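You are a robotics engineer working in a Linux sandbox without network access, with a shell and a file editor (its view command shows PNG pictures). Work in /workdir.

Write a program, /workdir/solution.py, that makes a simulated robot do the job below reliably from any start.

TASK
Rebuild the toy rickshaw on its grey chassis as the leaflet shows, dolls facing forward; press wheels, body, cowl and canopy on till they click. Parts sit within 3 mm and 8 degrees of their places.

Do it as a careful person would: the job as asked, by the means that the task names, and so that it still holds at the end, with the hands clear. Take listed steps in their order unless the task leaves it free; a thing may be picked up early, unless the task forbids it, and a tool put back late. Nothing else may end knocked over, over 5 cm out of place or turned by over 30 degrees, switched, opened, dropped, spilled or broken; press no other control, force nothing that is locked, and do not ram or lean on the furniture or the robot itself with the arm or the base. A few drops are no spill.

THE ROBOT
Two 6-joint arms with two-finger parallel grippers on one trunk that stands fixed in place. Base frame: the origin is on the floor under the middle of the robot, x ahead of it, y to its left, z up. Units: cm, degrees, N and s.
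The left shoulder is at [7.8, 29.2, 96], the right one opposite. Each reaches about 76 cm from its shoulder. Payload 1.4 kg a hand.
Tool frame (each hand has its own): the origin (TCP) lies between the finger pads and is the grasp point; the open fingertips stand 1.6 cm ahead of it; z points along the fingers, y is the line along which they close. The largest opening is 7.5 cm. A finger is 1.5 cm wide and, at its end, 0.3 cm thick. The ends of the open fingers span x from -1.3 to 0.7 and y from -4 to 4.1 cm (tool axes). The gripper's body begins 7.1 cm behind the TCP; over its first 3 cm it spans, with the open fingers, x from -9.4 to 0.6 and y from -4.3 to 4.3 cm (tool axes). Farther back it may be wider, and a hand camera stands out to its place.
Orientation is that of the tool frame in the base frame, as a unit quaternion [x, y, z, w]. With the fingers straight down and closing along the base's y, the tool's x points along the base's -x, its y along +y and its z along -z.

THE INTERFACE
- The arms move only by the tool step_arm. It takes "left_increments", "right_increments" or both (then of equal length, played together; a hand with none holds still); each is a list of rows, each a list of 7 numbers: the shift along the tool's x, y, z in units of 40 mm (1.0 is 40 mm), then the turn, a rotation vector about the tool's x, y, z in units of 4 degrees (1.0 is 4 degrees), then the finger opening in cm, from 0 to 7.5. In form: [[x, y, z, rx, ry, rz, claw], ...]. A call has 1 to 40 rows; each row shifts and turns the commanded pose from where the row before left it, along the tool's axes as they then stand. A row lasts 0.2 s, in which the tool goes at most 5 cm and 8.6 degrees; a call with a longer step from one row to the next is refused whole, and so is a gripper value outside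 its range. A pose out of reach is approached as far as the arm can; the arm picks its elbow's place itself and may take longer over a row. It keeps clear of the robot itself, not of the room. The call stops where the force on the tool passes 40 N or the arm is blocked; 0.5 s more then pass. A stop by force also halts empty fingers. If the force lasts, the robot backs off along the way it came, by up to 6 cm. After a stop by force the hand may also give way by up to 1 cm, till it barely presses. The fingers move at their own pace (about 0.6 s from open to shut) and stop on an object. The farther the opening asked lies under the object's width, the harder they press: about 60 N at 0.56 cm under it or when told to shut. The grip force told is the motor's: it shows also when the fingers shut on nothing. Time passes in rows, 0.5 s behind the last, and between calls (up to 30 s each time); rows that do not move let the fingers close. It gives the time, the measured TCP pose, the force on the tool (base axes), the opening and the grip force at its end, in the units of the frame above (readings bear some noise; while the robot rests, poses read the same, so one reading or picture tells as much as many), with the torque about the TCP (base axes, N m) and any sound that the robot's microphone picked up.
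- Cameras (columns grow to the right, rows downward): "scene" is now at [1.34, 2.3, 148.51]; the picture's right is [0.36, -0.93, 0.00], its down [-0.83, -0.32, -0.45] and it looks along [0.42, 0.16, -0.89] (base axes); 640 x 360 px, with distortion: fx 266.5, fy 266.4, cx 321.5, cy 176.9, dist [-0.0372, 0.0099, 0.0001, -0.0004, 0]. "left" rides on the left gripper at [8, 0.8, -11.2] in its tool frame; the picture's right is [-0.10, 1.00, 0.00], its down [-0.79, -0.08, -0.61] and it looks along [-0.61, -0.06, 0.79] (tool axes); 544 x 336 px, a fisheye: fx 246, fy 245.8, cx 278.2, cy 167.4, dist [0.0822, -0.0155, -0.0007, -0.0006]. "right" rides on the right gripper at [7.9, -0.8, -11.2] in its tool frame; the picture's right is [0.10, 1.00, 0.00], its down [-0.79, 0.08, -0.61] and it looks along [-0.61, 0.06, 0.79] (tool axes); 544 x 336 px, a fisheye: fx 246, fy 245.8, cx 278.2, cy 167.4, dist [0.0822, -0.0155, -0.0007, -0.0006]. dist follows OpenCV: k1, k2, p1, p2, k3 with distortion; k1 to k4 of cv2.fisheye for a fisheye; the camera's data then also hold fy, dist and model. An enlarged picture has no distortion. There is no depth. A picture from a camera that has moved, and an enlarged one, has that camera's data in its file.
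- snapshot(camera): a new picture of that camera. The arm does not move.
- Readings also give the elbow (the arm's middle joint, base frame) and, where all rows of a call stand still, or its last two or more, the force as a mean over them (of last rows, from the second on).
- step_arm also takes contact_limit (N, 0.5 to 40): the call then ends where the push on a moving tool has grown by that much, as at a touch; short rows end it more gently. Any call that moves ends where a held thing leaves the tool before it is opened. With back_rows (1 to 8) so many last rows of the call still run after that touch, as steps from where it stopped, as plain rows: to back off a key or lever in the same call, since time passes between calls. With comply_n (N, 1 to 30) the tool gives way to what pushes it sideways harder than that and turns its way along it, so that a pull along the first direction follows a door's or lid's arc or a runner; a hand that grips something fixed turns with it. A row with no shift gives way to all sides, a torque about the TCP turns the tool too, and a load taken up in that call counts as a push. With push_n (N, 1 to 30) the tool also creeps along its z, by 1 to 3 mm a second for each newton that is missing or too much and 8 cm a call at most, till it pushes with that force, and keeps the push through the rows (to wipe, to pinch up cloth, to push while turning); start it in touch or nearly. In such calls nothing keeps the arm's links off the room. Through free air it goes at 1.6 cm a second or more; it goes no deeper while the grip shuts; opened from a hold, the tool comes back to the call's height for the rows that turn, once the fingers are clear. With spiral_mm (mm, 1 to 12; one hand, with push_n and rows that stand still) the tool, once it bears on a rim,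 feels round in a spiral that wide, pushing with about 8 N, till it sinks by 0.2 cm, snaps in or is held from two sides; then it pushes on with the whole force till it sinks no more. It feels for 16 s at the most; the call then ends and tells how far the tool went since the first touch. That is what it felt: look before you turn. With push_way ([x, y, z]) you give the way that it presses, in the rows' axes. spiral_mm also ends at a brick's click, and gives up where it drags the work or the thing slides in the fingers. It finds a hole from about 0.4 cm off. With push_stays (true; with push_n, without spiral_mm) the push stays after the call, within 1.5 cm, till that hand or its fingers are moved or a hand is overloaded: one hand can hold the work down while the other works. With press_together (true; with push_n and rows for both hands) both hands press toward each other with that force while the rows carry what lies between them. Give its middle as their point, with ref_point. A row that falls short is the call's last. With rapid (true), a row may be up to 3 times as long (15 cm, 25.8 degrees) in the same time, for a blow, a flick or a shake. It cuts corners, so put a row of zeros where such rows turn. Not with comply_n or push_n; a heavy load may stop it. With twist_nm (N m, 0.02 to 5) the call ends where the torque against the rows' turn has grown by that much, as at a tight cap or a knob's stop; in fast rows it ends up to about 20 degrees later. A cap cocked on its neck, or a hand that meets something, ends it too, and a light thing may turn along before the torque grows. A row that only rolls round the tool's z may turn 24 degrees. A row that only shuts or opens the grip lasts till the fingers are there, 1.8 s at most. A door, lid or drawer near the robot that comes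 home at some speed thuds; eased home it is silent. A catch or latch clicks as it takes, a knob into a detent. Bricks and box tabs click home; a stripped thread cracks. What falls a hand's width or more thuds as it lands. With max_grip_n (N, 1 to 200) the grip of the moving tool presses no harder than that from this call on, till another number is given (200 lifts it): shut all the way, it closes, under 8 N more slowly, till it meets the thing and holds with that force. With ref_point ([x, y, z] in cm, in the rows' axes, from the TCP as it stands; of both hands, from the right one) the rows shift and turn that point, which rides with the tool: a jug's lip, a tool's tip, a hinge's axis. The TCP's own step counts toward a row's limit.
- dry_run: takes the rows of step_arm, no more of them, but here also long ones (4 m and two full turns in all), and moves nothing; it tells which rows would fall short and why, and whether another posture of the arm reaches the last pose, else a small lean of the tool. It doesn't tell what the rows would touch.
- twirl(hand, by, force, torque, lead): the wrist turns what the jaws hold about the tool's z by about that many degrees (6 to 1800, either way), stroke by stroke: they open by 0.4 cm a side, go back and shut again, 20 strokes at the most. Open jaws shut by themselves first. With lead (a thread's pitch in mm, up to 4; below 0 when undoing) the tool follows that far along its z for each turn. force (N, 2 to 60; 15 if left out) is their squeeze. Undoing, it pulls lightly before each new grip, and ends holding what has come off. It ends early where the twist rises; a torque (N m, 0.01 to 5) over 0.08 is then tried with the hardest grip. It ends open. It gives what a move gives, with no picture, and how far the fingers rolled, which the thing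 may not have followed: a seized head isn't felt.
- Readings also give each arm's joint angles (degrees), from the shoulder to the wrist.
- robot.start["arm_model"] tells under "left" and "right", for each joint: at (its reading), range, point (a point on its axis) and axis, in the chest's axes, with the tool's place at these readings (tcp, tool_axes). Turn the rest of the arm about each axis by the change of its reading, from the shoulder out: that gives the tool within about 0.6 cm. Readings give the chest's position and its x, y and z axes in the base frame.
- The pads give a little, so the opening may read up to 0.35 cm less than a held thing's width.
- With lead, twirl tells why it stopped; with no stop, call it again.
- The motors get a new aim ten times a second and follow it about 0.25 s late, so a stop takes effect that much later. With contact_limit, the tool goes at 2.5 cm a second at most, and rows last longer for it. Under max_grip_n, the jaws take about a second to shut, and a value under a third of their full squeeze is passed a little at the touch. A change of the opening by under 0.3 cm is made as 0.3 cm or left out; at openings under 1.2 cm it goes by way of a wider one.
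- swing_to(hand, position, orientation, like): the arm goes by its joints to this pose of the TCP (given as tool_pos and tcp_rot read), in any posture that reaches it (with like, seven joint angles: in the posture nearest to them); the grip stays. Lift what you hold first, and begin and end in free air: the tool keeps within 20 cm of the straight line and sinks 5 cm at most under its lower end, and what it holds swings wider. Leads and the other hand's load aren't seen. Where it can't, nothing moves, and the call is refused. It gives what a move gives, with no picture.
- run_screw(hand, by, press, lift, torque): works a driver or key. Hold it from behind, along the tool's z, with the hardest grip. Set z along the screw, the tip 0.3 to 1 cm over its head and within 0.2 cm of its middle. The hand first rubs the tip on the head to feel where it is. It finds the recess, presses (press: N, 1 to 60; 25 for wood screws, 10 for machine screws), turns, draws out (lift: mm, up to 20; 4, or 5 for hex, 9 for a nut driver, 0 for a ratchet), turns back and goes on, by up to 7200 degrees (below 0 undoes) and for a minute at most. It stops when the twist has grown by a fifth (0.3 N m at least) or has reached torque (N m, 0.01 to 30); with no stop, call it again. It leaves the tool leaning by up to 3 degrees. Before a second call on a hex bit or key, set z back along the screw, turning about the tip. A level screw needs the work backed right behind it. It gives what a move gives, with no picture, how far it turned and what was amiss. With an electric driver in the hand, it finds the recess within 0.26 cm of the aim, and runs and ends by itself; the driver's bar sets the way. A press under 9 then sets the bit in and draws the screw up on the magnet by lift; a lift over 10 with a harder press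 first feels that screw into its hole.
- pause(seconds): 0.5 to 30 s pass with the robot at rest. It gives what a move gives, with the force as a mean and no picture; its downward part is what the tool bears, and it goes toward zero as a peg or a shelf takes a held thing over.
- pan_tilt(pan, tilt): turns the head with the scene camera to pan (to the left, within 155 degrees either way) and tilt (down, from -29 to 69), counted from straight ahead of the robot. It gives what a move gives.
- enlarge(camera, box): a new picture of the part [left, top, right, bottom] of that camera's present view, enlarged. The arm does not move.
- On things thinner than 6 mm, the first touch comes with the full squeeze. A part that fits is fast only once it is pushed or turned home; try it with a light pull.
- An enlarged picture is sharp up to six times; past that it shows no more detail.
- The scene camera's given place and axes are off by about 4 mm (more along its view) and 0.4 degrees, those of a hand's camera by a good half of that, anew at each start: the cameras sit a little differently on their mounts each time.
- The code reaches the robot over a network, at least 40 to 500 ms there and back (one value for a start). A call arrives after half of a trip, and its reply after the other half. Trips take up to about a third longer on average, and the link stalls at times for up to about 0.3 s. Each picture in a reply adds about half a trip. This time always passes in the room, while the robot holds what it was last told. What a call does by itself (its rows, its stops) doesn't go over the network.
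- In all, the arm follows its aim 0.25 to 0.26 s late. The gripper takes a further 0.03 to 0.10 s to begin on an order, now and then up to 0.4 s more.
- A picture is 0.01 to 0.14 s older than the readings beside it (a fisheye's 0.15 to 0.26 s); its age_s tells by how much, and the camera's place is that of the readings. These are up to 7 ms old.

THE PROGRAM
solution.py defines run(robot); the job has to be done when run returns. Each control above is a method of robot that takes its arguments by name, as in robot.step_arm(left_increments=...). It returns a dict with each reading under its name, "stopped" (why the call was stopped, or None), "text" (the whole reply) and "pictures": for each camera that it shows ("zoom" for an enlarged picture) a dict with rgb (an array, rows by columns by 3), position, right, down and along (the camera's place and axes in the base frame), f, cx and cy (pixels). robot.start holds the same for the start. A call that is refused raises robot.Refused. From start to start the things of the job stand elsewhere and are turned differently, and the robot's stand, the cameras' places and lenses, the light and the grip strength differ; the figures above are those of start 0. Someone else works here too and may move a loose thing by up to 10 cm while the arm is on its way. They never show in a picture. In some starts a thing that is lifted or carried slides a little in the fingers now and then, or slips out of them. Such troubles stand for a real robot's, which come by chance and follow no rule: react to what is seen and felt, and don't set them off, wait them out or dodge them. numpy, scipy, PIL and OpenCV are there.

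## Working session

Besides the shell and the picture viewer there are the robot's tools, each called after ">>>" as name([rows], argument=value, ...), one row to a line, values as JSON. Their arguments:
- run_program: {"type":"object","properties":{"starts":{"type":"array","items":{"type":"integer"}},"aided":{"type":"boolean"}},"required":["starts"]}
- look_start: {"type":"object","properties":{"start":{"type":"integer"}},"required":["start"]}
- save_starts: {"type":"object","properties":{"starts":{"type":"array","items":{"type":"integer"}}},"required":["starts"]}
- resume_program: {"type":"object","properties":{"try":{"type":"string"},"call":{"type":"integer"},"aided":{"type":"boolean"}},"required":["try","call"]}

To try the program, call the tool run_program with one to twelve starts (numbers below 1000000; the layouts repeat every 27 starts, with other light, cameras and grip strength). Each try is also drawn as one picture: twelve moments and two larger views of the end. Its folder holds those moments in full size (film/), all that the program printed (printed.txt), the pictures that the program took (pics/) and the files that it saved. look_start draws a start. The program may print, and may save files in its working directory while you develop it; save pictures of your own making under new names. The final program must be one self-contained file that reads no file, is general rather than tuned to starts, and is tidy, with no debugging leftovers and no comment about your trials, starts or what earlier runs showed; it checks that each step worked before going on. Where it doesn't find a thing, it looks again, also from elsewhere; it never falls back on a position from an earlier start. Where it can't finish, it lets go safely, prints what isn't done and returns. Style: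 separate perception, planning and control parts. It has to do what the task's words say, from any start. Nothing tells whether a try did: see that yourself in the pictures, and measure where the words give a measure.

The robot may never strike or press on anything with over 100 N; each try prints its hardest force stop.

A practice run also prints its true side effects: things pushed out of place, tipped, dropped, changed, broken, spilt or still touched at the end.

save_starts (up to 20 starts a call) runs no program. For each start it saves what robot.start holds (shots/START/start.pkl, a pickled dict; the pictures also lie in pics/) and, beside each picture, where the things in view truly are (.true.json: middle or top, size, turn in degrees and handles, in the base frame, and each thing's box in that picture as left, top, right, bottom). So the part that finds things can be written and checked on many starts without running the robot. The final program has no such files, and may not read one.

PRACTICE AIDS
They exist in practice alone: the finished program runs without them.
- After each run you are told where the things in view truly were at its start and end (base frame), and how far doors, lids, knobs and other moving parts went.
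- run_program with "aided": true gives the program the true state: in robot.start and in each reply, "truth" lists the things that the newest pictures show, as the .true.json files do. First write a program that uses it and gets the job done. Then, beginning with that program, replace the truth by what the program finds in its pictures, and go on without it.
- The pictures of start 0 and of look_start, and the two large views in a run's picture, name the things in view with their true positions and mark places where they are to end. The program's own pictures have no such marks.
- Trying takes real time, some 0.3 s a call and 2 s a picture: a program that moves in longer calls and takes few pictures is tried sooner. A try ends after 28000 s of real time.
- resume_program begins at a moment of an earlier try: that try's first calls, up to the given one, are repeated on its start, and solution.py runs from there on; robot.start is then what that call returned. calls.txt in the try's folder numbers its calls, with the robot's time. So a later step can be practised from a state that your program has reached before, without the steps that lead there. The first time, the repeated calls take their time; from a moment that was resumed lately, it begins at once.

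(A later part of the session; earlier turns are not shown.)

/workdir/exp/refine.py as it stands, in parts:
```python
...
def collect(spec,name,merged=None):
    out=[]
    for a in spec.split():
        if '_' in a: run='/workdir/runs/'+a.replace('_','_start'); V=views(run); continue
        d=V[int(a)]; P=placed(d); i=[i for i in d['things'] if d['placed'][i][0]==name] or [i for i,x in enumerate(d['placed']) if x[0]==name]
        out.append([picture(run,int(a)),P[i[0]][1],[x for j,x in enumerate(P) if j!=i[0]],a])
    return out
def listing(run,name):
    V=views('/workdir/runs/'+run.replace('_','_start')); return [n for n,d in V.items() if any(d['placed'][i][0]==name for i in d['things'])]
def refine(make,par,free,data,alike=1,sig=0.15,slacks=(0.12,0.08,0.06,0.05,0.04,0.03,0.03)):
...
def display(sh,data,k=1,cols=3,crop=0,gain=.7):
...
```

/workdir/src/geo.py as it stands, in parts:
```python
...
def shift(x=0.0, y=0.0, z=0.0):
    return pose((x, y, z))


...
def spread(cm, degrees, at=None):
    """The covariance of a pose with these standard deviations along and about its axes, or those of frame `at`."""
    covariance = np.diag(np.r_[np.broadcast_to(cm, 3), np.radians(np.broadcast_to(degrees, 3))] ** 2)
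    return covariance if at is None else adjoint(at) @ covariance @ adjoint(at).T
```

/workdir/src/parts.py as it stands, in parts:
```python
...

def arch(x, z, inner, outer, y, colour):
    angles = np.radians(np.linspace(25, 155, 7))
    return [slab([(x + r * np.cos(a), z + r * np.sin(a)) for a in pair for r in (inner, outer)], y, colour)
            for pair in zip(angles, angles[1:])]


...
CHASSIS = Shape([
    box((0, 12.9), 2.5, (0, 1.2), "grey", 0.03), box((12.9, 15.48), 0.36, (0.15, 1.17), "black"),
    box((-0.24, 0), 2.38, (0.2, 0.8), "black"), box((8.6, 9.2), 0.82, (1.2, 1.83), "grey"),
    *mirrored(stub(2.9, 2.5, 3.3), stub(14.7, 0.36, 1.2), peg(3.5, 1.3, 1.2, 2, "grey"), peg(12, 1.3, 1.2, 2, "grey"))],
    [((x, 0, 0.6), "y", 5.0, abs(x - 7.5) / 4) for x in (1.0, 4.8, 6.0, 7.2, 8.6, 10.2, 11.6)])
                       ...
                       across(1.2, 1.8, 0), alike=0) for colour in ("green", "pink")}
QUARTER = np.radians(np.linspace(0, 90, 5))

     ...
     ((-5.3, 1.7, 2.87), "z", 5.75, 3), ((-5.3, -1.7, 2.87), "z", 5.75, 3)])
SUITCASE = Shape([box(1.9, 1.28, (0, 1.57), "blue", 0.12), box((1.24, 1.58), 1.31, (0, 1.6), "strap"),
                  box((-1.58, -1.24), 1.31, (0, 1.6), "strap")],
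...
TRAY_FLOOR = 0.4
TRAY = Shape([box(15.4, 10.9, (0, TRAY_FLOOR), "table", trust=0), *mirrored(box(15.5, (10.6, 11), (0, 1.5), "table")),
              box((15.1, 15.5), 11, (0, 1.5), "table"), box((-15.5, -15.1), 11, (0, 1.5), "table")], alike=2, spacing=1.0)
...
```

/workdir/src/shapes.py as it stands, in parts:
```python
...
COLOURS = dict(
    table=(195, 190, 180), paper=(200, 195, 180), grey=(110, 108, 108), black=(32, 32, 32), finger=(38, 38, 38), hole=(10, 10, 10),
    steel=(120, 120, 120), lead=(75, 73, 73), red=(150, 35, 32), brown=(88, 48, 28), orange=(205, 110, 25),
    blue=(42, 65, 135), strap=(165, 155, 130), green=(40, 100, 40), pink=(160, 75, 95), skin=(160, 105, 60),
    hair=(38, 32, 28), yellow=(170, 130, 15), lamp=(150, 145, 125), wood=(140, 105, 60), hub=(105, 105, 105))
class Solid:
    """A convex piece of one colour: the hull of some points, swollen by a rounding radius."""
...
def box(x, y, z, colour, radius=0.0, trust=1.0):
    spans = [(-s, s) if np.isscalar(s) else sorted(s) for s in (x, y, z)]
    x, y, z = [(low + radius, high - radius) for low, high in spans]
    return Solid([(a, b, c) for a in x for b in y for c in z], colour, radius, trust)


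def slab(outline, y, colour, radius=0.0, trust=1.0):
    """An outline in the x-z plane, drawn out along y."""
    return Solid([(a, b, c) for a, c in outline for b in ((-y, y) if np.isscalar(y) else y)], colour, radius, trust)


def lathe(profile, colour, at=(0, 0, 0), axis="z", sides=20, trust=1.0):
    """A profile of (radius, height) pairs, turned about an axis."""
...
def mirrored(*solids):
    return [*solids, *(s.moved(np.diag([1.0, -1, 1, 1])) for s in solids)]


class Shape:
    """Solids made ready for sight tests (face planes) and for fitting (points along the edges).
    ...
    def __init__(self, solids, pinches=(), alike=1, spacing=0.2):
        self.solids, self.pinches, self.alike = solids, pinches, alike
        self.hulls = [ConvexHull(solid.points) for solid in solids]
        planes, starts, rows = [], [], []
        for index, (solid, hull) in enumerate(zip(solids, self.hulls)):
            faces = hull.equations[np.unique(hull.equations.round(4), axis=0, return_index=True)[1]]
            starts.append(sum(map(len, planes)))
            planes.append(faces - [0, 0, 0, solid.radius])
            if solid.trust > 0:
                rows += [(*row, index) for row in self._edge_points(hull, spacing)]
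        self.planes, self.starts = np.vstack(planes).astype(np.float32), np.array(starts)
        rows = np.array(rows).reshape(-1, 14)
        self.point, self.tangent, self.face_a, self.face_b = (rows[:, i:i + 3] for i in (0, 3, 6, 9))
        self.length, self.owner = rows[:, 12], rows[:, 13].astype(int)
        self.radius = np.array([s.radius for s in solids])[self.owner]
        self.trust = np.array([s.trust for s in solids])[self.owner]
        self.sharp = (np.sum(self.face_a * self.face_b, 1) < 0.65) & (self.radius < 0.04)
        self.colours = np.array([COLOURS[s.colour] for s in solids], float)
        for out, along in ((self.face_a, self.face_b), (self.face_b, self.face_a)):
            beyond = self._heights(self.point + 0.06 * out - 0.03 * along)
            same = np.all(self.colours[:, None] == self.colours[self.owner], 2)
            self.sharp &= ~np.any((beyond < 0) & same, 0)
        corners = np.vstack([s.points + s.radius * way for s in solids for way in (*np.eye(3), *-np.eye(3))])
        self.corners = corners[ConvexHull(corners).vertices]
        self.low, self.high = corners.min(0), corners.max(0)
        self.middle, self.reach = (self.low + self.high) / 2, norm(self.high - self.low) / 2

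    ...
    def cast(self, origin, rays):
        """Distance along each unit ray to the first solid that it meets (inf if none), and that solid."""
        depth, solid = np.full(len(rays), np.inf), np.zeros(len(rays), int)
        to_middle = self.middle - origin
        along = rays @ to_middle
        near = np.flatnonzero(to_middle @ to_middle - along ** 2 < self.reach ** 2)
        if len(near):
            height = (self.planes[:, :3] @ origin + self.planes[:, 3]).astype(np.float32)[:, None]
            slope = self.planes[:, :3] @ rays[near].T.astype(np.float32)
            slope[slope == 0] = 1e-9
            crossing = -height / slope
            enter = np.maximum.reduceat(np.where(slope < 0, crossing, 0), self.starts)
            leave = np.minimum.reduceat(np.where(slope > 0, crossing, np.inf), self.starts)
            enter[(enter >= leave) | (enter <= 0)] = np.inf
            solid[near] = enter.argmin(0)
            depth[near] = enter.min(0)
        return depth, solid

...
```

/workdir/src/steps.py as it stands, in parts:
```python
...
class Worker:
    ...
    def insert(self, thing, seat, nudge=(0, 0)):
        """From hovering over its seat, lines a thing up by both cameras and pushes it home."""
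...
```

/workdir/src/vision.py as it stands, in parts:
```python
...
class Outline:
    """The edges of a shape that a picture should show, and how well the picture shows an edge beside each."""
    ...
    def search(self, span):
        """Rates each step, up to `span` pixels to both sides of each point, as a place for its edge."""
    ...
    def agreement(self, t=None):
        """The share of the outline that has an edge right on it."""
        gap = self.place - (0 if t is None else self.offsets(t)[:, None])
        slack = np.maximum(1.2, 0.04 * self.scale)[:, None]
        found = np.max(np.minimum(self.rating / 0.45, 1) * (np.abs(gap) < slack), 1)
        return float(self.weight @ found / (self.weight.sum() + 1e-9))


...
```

View /tmp/a.png

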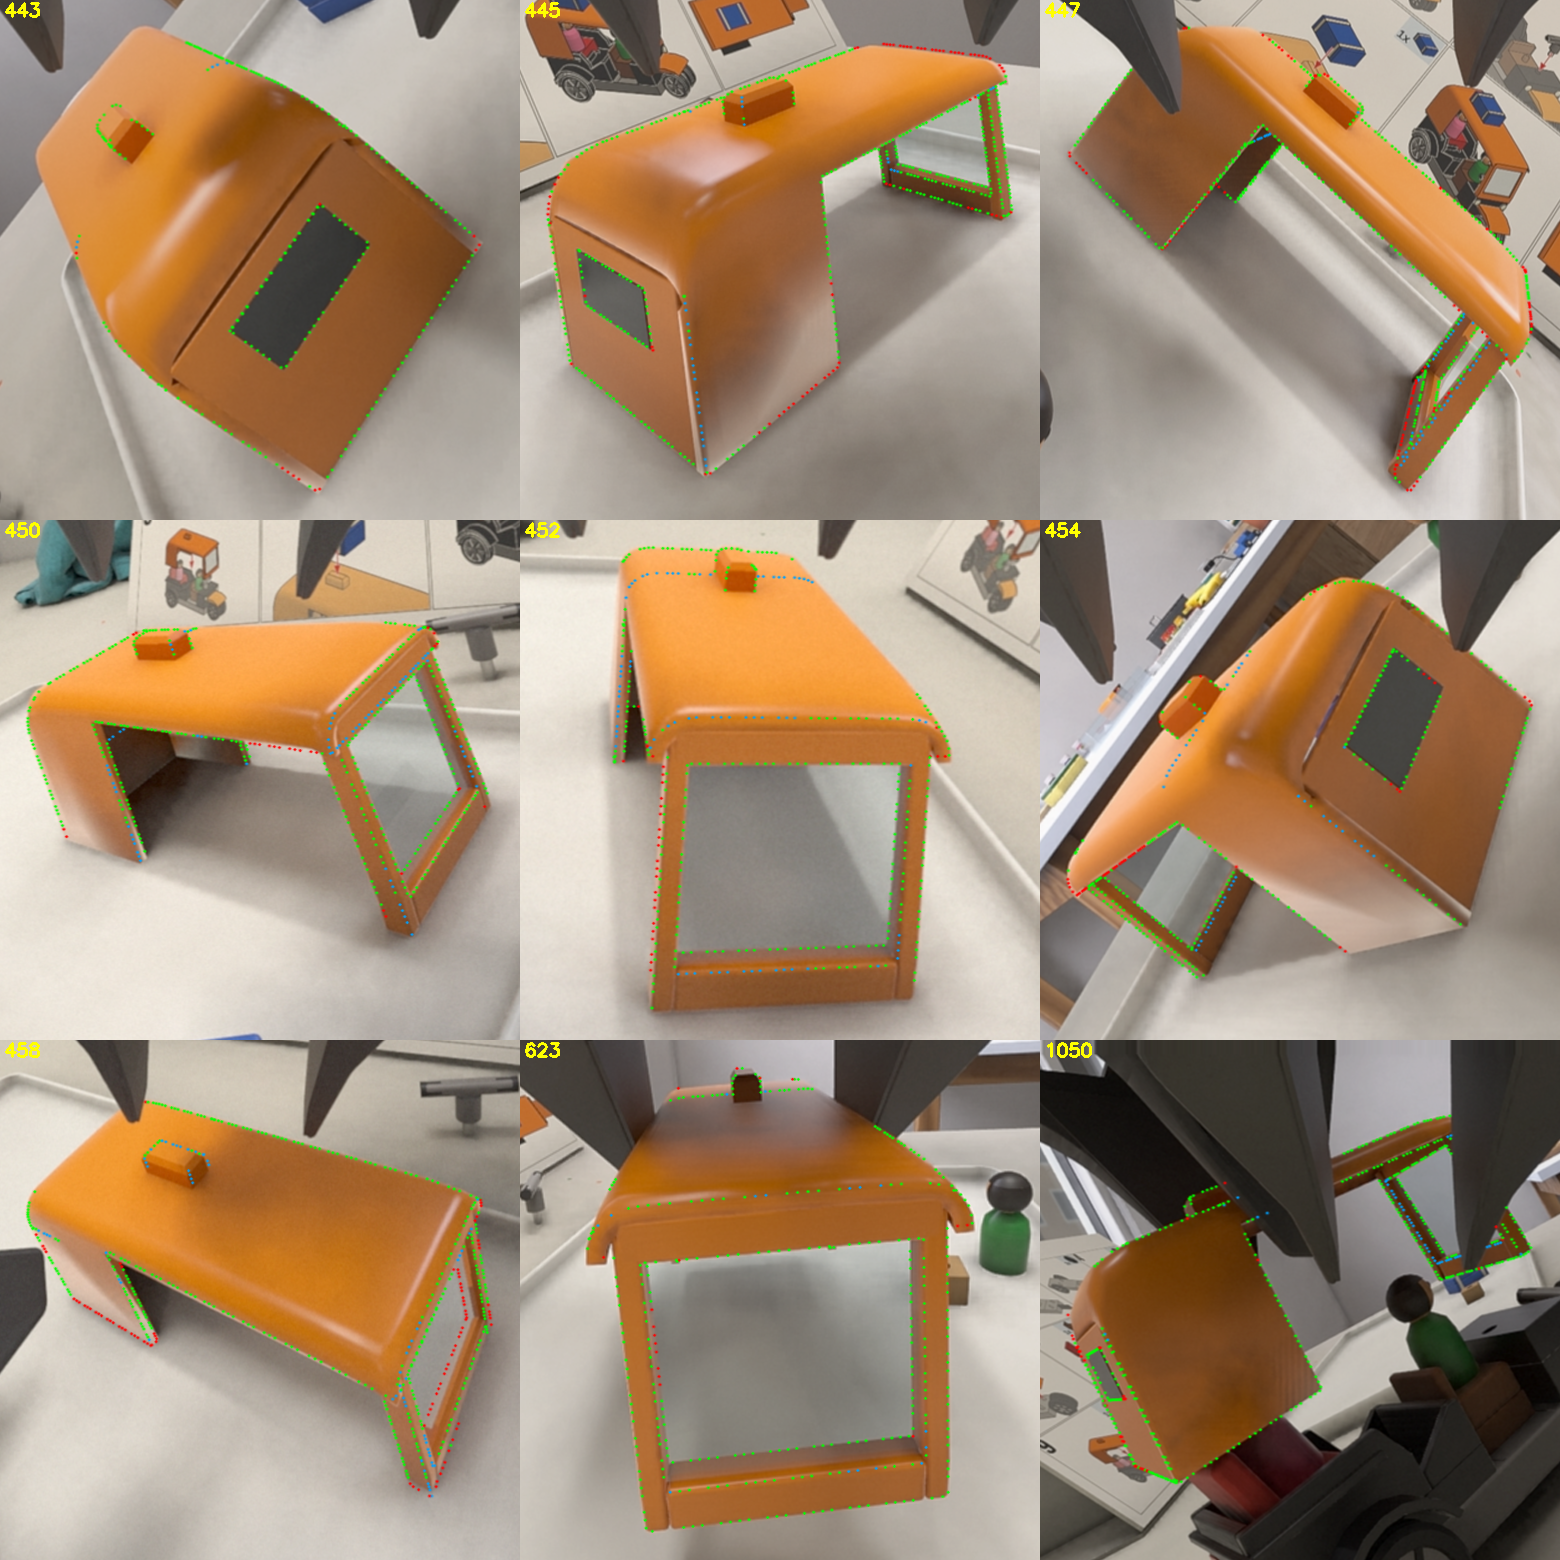

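```bash
cd /workdir && python - <<'E'
s=open('src/parts.py').read()
a=s.index('QUARTER = '); b=s.index('SUITCASE = ')
s=s[:a]+'''QUARTER = np.radians(np.linspace(0, 90, 6))


def roof_rib(x, low, top):
    return [(x, side * y, z) for side in (-1, 1)
            for y, z in [(2.85, low), *zip(1.98 + 0.87 * np.cos(QUARTER), top - 0.69 + 0.69 * np.sin(QUARTER))]]


def screen_frame(low, top, y):
    return slab([(6.6 - 0.107 * z - back, z) for z in (low, top) for back in (0, 0.54)], y, "orange")


CANOPY = Shape([
    Solid([*(p for a in QUARTER for p in roof_rib(-5.13 - 1.47 * np.cos(a), 4, 4.54 + 1.07 * np.sin(a))),
           *roof_rib(-2.55, 4, 5.61)], "orange"),
    Solid([*roof_rib(-2.55, 4.8, 5.61), *roof_rib(4.9, 4.8, 5.61), *roof_rib(6.17, 4.69, 5.42)], "orange"),
    box((-6.6, -6.35), 2.6, (0, 4), "orange"), box((-6.62, -6.6), 1.4, (2.17, 3.57), "lead"),
    screen_frame(0, 0.67, 2.13), screen_frame(4.52, 5, 2.13), bevelled((-2.65, -0.85), 0.4, (5.61, 6.4), "orange"),
    *mirrored(box((-6.6, -2.55), (2.6, 2.85), (0, 4), "orange"), screen_frame(0, 5, (2.13, 2.5)))],
    [((-1.0, 0, 4.85), "y", 5.65, 0.5), ((-3.2, 0, 4.0), "y", 5.65, 0), ((2.5, 0, 4.85), "y", 5.65, 2),
     ((-4.3, 1.7, 2.8), "z", 5.61, 3), ((-4.3, -1.7, 2.8), "z", 5.61, 3)])
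'''+s[b:]
s=s.replace('''def arch(''','''def bevelled(x, y, z, colour, bevel=0.15):
    """A key that narrows at its top."""
    return Solid([*box(x, y, (z[0], z[1] - bevel), colour).points,
                  *box((x[0] + bevel, x[1] - bevel), y - bevel, z, colour).points], colour)


def arch(''')
open('src/parts.py','w').write(s)
s=open('src/shapes.py').read()
s=s.replace('''            enter[(enter >= leave) | (enter <= 0)] = np.inf
''','''            enter[(enter >= leave) | (enter <= 0) | self.unseen[:, None]] = np.inf
''').replace('''        self.colours = np.array([COLOURS[s.colour] for s in solids], float)
''','''        self.colours = np.array([COLOURS[s.colour] for s in solids], float)
        self.unseen = np.array([s.colour == "floor" for s in solids])
''').replace('table=(195, 190, 180),','table=(195, 190, 180), floor=(195, 190, 180),')
open('src/shapes.py','w').write(s)
s=open('src/parts.py').read()
s=s.replace('(0, TRAY_FLOOR), "table", trust=0)','(0, TRAY_FLOOR), "floor", trust=0)')
open('src/parts.py','w').write(s)
E
python - <<'E' && echo ok
import sys; sys.path.insert(0,'exp')
from refine import *
for n in ['chassis','wheel','body','cowl','seat','cream']: print(n,listing('016_11',n))
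d=collect('016_11 '+' '.join(map(str,listing('016_11','chassis')[:9])),'chassis')
display(CHASSIS,d,crop=540,cols=3,gain=.7)
E
```

```text
chassis [4, 6, 8, 11, 13, 15, 17, 20, 22, 25, 27]
wheel [29, 31, 33, 36, 38, 40, 42, 45, 47, 50, 52, 55]
body [57, 59, 61, 63, 65, 67, 69, 71, 73, 75, 77]
cowl [79, 82, 84, 86, 89, 91, 93, 96, 98, 101, 103, 106]
seat [109, 112, 114, 116, 119, 121, 123, 126, 129, 131, 133, 136]
cream [138, 140, 142, 144, 147, 150, 152, 154, 156, 158, 160]
ok
```

View /tmp/a.png

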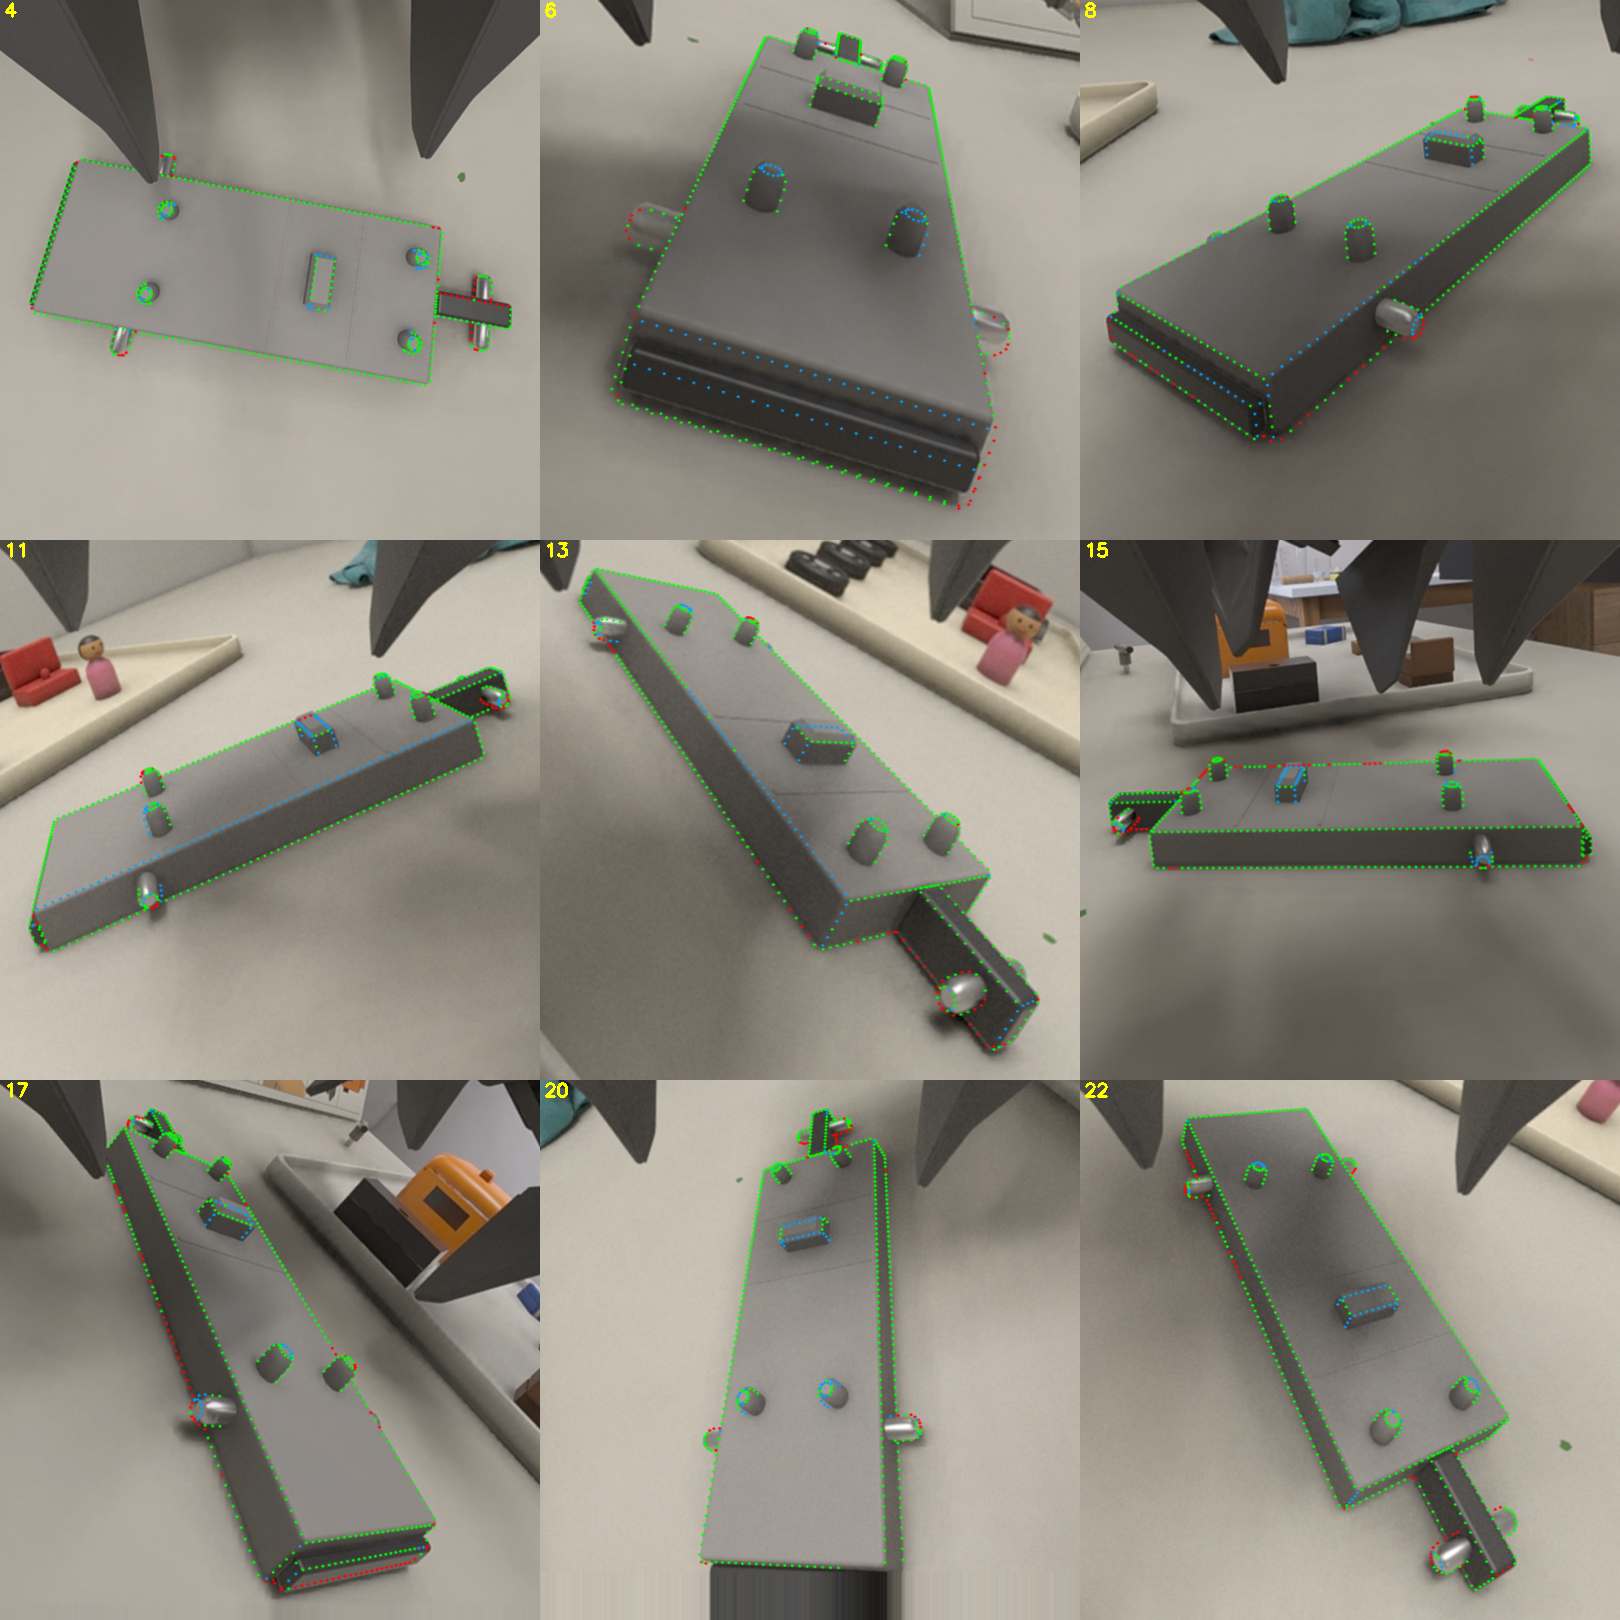

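```bash
cd /workdir && cat > /tmp/ch.py <<'E'
import sys; sys.path.insert(0,'/workdir/exp')
from refine import *
def make(L,H,r,fx,fy,fz0,fz1,bx,by,bz0,bz1,k0,k1,ky,kz,ax,fax,az,ar,ay,fay,p1,p2,py,pr,pz):
    st=lambda x,i,o:lathe([(ar,i),(ar,o-.15),(ar-.1,o)],'steel',(x,0,az),'y',12,.6)
    pg=lambda x:lathe([(pr,H),(pr,pz-.17),(pr-.12,pz)],'grey',(x,py,0),sides=12)
    return [box((0,L),2.5,(0,H),'grey',r),box((L,fx),fy,(fz0,fz1),'black',.035),box((bx,0),by,(bz0,bz1),'black',.035),bevelled((k0,k1),ky,(H,kz),'grey'),*mirrored(st(ax,2.5,ay),st(fax,fy,fay),pg(p1),pg(p2))]
par=dict(L=12.9,H=1.2,r=.035,fx=15.48,fy=.36,fz0=.15,fz1=1.17,bx=-.24,by=2.38,bz0=.25,bz1=.85,k0=8.6,k1=9.2,ky=.82,kz=1.83,ax=2.9,fax=14.7,az=.65,ar=.25,ay=3.3,fay=1.2,p1=3.5,p2=12,py=1.3,pr=.3,pz=2)
d=collect('016_11 '+' '.join(map(str,listing('016_11','chassis'))),'chassis')
sh=refine(make,par,'L H fx fy fz0 fz1 bx by bz0 bz1 k0 k1 ky kz ax fax az ar ay fay p1 p2 py pr pz',d,slacks=(.1,.08,.06,.05,.04,.03,.03))
d=collect('016_11 '+' '.join(map(str,listing('016_11','body')[:9])),'body')
display(BODY,d,crop=540,cols=3,gain=.5)
E
python /tmp/ch.py && echo ok
```

```text
[0.9, 0.8, 0.87, 0.84, 0.89, 0.85, 0.79, 0.9, 0.88, 0.87, 0.8] mean 0.854
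L=12.910(0.03) H=1.206(0.01) fx=15.520(0.04) fy=0.365(0.01) fz0=0.019(0.03) fz1=1.199(0.02) bx=-0.297(0.01) by=2.377(0.03) bz0=0.280(0.03) bz1=0.807(0.03) k0=8.513(0.06) k1=9.245(0.05) ky=0.837(0.04) kz=1.928(0.05) ax=2.834(0.02) fax=14.741(0.04) az=0.725(0.02) ar=0.245(0.01) ay=3.293(0.04) fay=1.188(0.03) p1=3.529(0.02) p2=12.016(0.03) py=1.306(0.02) pr=0.292(0.01) pz=1.987(0.02)
ok
```

View /tmp/a.png

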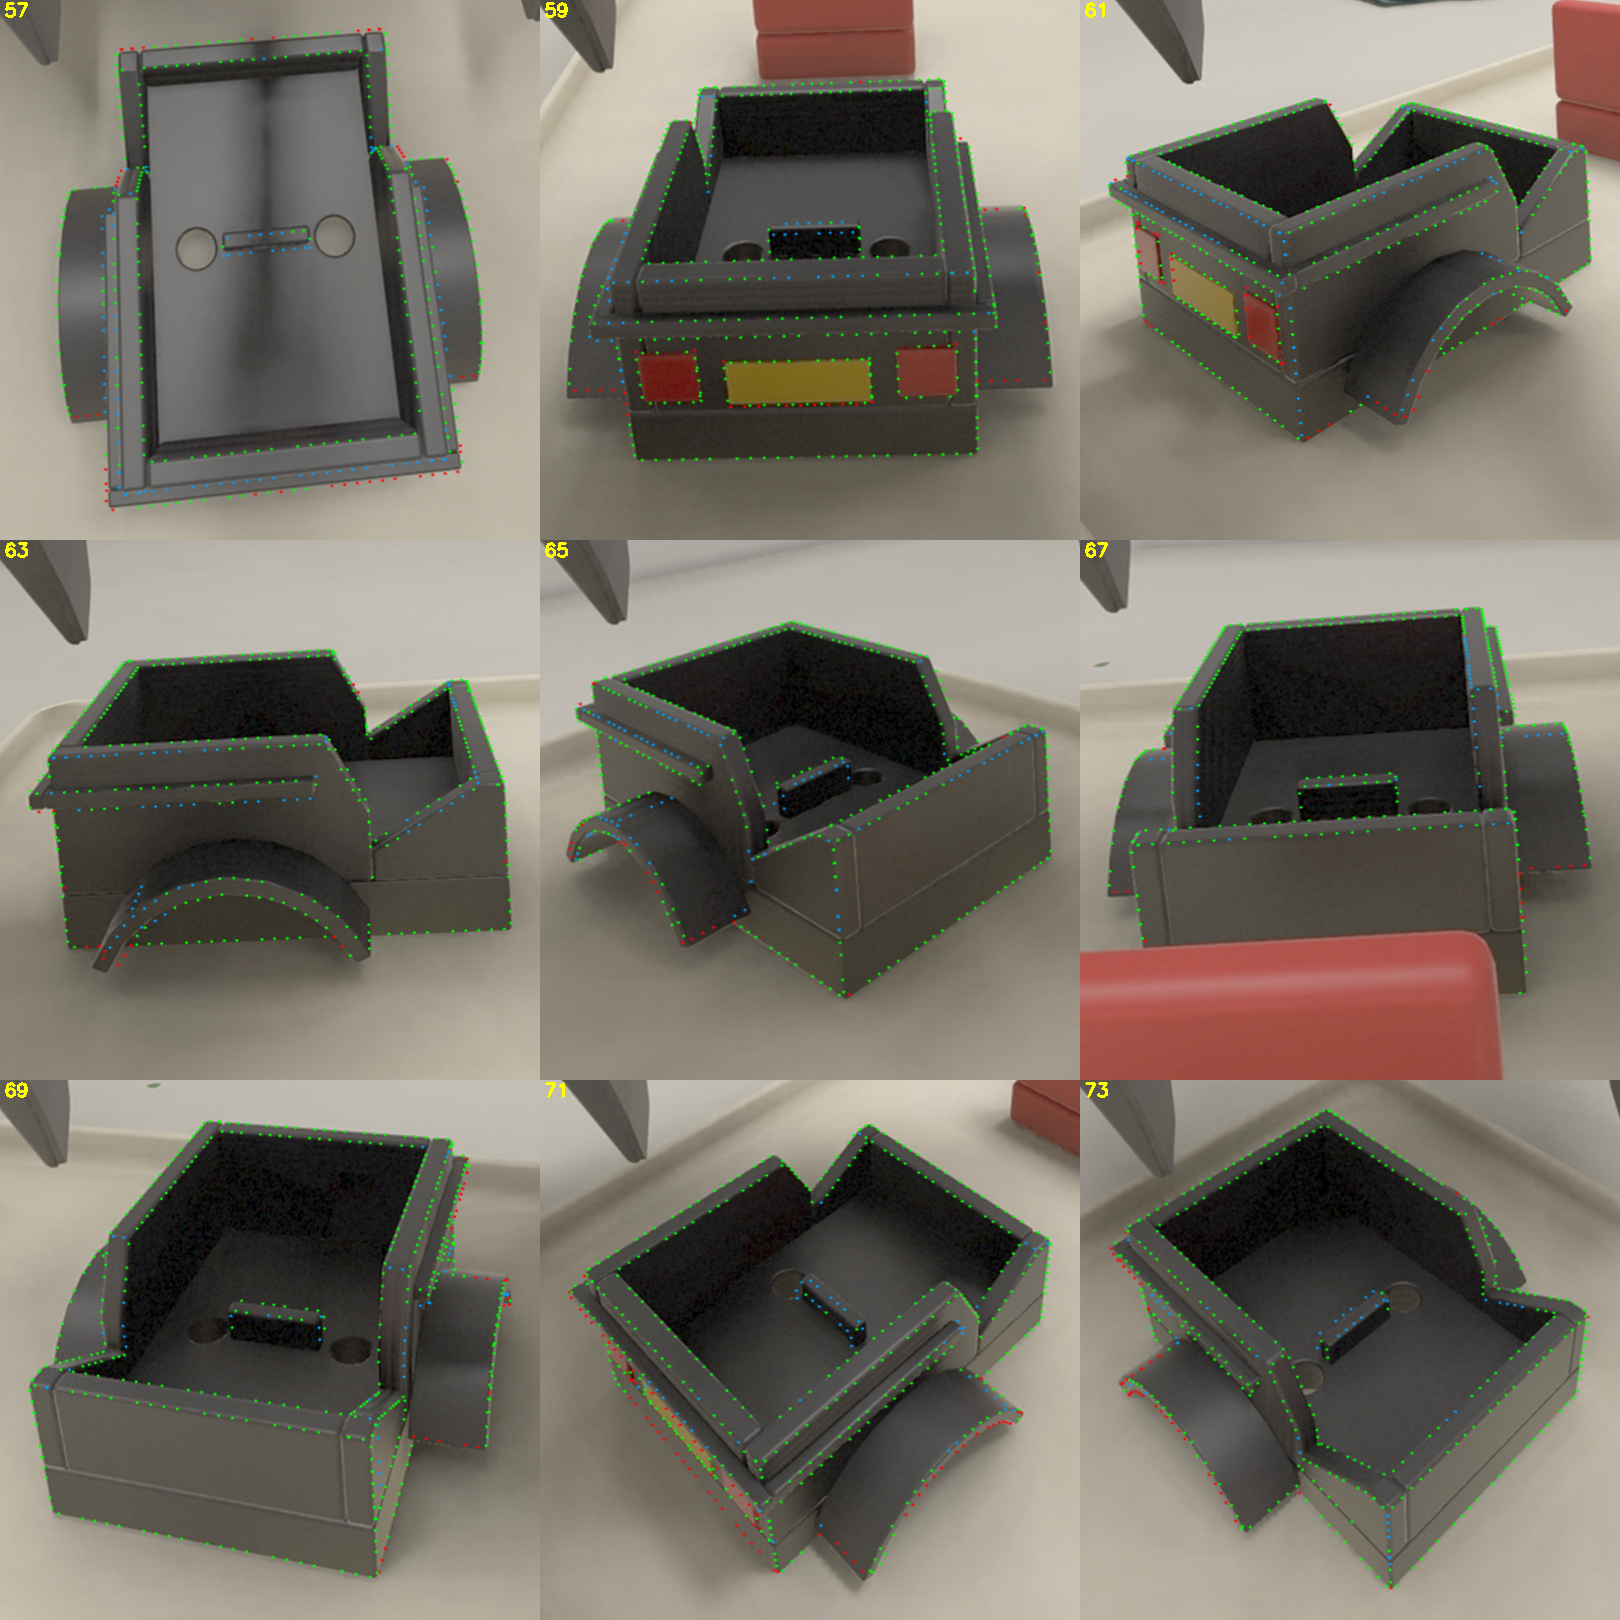

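```bash
cd /workdir && cat > /tmp/bo.py <<'E'
import sys; sys.path.insert(0,'/workdir/exp')
from refine import *
def make(x0,x1,w,wi,fl,H,ri,fi,fh,lx,ly,lz0,lz1,le,k0,k1,ky,kz,py,pz0,pz1,s1,s2,s2z,s3z,ax,az,ai,ao,ay,a0,ty0,ty1,tz0,tz1,hy,hr):
    A=np.radians(np.linspace(a0*100,180-a0*100,7))
    ar=[slab([(ax+r*np.cos(a),az+r*np.sin(a)) for a in pair for r in (ai,ao)],(w,ay),'black') for pair in zip(A,A[1:])]
    return [box((x0,x1),w,(0,fl),'black'),box((x0,ri),w,(fl,H),'black'),box((fi,x1),w,(fl,fh),'black'),box((lx,x0),ly,(lz0,lz1),'black'),box((k0,k1),ky,(fl,kz),'black'),
      box((x0-.03,x0),py,(pz0,pz1),'yellow'),*mirrored(slab([(x0,fl),(x0,H),(s1,H),(s2,s2z),(s2,fl)],(wi,w),'black'),slab([(s2,fl),(s2,s3z),(fi,fh),(x1,fh),(x1,fl)],(wi,w),'black'),
      box((x0,le),(w,ly),(lz0,lz1),'black'),*ar,box((x0-.06,x0),(ty0,ty1),(tz0,tz1),'red'),lathe([(hr,fl-.02),(hr,fl+.005)],'hole',(0,hy,0),sides=16))]
par=dict(x0=-3.5,x1=3.55,w=2.5,wi=2.12,fl=.97,H=3.2,ri=-3.11,fi=3.17,fh=2.4,lx=-3.74,ly=2.77,lz0=2.44,lz1=2.72,le=.7,k0=-.1,k1=.15,ky=.8,kz=1.45,py=1.04,pz0=1.02,pz1=1.8,s1=.88,s2=1.47,s2z=2.0,s3z=1.33,ax=-.65,az=-.5,ai=2.0,ao=2.2,ay=3.7,a0=.22,ty0=1.43,ty1=2.27,tz0=1.13,tz1=2.03,hy=1.3,hr=.36)
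d=collect('016_11 '+' '.join(map(str,listing('016_11','body'))),'body')
sh=refine(make,par,' '.join(k for k in par if k not in('w','H')),d,slacks=(.1,.08,.06,.05,.04,.03,.03,.025))
d2=collect('016_11 '+' '.join(map(str,listing('016_11','cowl')[:8])),'cowl')
display(sh,d[:1],crop=540); a=cv2.imread('/tmp/a.png')
display(COWL,d2,crop=540,cols=3,gain=.5); b=cv2.imread('/tmp/a.png'); b[-540:,-540:]=a; cv2.imwrite('/tmp/a.png',b)
E
python /tmp/bo.py && echo ok
```

```text
[0.97, 0.93, 0.94, 0.96, 0.93, 0.93, 0.92, 0.85, 0.93, 0.9, 0.87] mean 0.921
x0=-3.499(0.02) x1=3.516(0.02) wi=2.137(0.01) fl=0.884(0.02) ri=-3.131(0.02) fi=3.153(0.02) fh=2.397(0.01) lx=-3.759(0.02) ly=2.758(0.01) lz0=2.453(0.02) lz1=2.701(0.01) le=0.600(0.05) k0=-0.090(0.03) k1=0.209(0.03) ky=0.794(0.02) kz=1.496(0.02) py=1.021(0.02) pz0=1.042(0.02) pz1=1.787(0.02) s1=0.812(0.03) s2=1.411(0.03) s2z=1.992(0.07) s3z=1.371(0.03) ax=-0.696(0.02) az=-0.485(0.03) ai=2.016(0.03) ao=2.238(0.03) ay=3.717(0.01) a0=0.247(0.01) ty0=1.404(0.02) ty1=2.248(0.03) tz0=1.148(0.02) tz1=2.001(0.03) hy=1.305(0.01) hr=0.344(0.01)
ok
```

View /tmp/a.png

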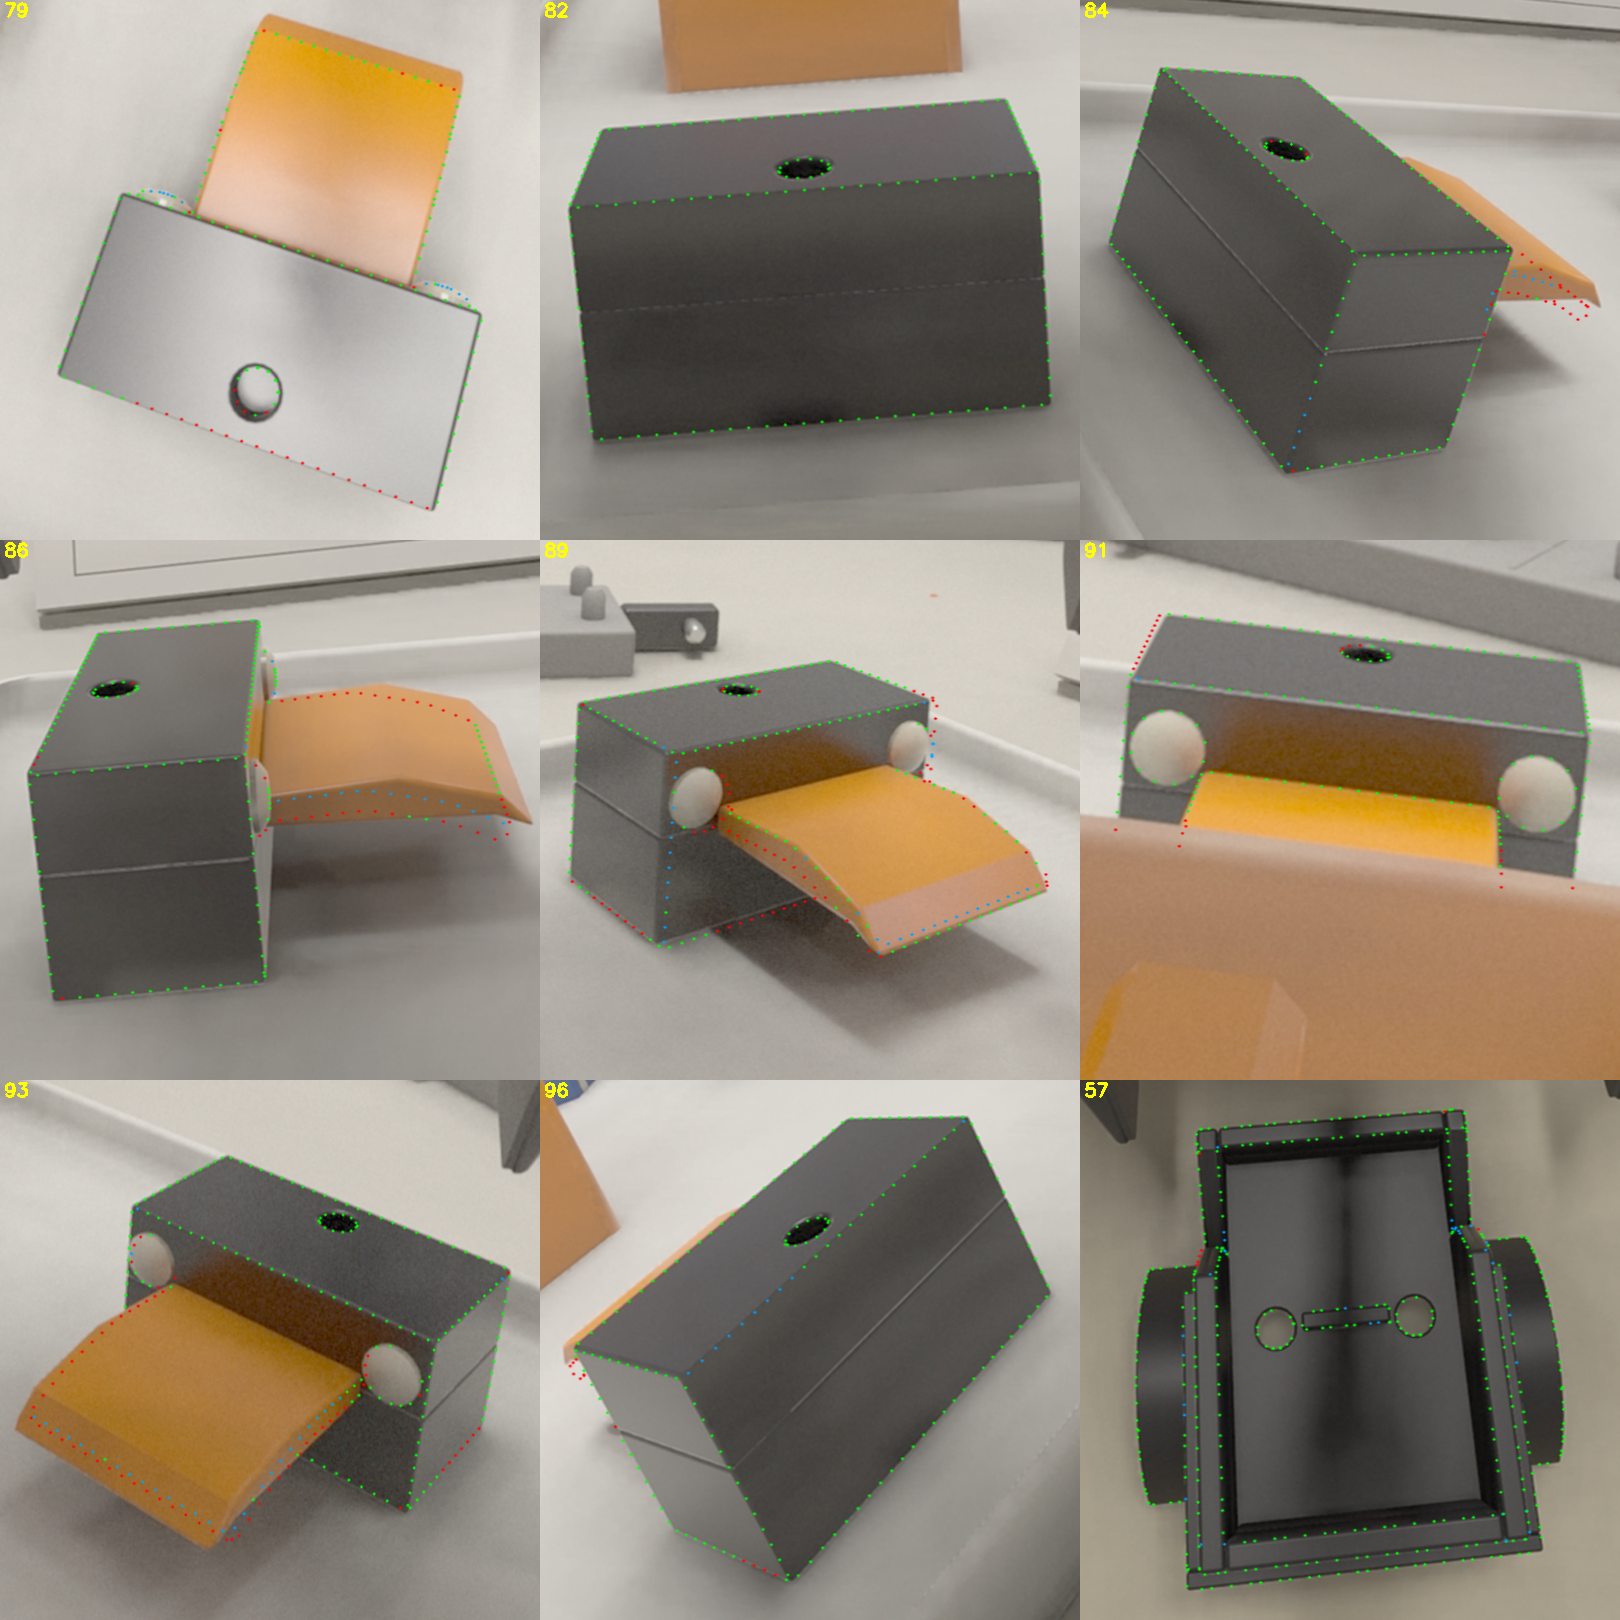

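```bash
cd /workdir && cat > /tmp/co.py <<'E'
import sys; sys.path.insert(0,'/workdir/exp')
from refine import *
def L(run,n,k=99): return collect(run+' '+' '.join(map(str,listing(run,n)[:k])),n)
def make(x1,H,hx,hr,lr,ly,lz,my,z0,za,xb,zb,xc,zc,xd,zd):
    return [box((-1.5,x1),2.5,(0,H),'black'),lathe([(hr,H-.02),(hr,H+.005)],'hole',(hx,0,0),sides=16),*mirrored(lathe([(lr,x1),(lr-.08,x1+.135),(.13,x1+.2)],'lamp',(0,ly,lz),'x',12)),
     slab([(x1,z0),(x1,za),(xb,zb),(xc,zc),(xd,zd)],my,'orange')]
d=L('016_11','cowl')
for x in d: x[1]=x[1]@shift(.2)
sh=refine(make,dict(x1=.9,H=2.65,hx=-.9,hr=.29,lr=.42,ly=2.0,lz=1.92,my=1.6,z0=1.45,za=1.75,xb=2.4,zb=1.85,xc=3.6,zc=1.55,xd=4.1,zd=1.2),'x1 H hx hr lr ly lz my z0 za xb zb xc zc xd zd',d,slacks=(.15,.1,.08,.06,.05,.04,.03,.025))
display(sh,[d[i] for i in(0,2,3,4)],crop=400,cols=4); A=[cv2.imread('/tmp/a.png')]
def make(x0,x1,w,H,r,b0,b1,bz0,bz1,br,pr,pz):
    return [box((x0,x1),w,(0,H),'brown',r),box((b0,b1),w,(bz0,bz1),'brown',br),lathe([(pr,H),(pr,pz-.17),(pr-.12,pz)],'brown',sides=12)]
d=L('016_11','seat')
for x in d:
    x[1]=max((Fit(x[0],SEAT,x[1],spread(c,3),x[2]) for c in(.1,.5)),key=lambda f:f.agreement).pose
print([round(Outline(x[0],SEAT,x[1],x[2]).search(3).agreement(),2) for x in d])
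d=L('015_11','bench')
def make(x0,x1,w,H,r,b0,b1,bz0,bz1,br,pr,pz):
    return [box((x0,x1),w,(0,H),'red',r),box((b0,b1),w,(bz0,bz1),'red',br),lathe([(pr,H),(pr,pz-.17),(pr-.12,pz)],'red',sides=12)]
sh=refine(make,dict(x0=-1.75,x1=1.15,w=2.05,H=1.1,r=.12,b0=-1.75,b1=-1.05,bz0=.9,bz1=4,br=.2,pr=.3,pz=1.88),'x0 x1 H r b0 b1 bz1 br pr pz',d,slacks=(.1,.08,.06,.05,.04,.03,.025))
display(sh,d[1:5],crop=400,cols=4); A+=[cv2.imread('/tmp/a.png')]
d=L('015_11','suitcase')
display(SUITCASE,d[1:5],crop=400,cols=4); A+=[cv2.imread('/tmp/a.png')]
d=L('016_11','wheel')
display(WHEEL,[d[i] for i in(0,1,9,10)],crop=400,cols=4,gain=.5); A+=[cv2.imread('/tmp/a.png')]
cv2.imwrite('/tmp/a.png',np.vstack(A))
E
python /tmp/co.py && echo ok
```

```text
[0.94, 1.0, 0.95, 0.93, 0.89, 0.96, 0.92, 0.96, 0.91, 0.88, 0.92, 0.93] mean 0.932
x1=0.892(0.01) H=2.674(0.01) hx=-0.907(0.01) hr=0.291(0.01) lr=0.425(0.01) ly=2.012(0.01) lz=1.975(0.02) my=1.592(0.01) z0=1.478(0.03) za=1.774(0.02) xb=2.533(0.08) zb=1.867(0.02) xc=3.719(0.07) zc=1.572(0.03) xd=4.193(0.02) zd=1.179(0.02)
[0.0, 0.05, 0.08, 0.1, 0.21, 0.2, 0.01, 0.01, 0.0, 0.0, 0.0, 0.0]
[1.0, 1.0, 0, 0.97, 0.95, 0.98, 0.8, 0.98, 0.3, 0.97] mean 0.795
x0=-1.797(0.05) x1=1.055(0.04) H=1.159(0.09) r=0.099(0.09) b0=-1.810(0.04) b1=-1.114(0.04) bz1=3.988(0.13) br=0.214(0.11) pr=0.291(0.02) pz=1.996(0.06)
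ok
```

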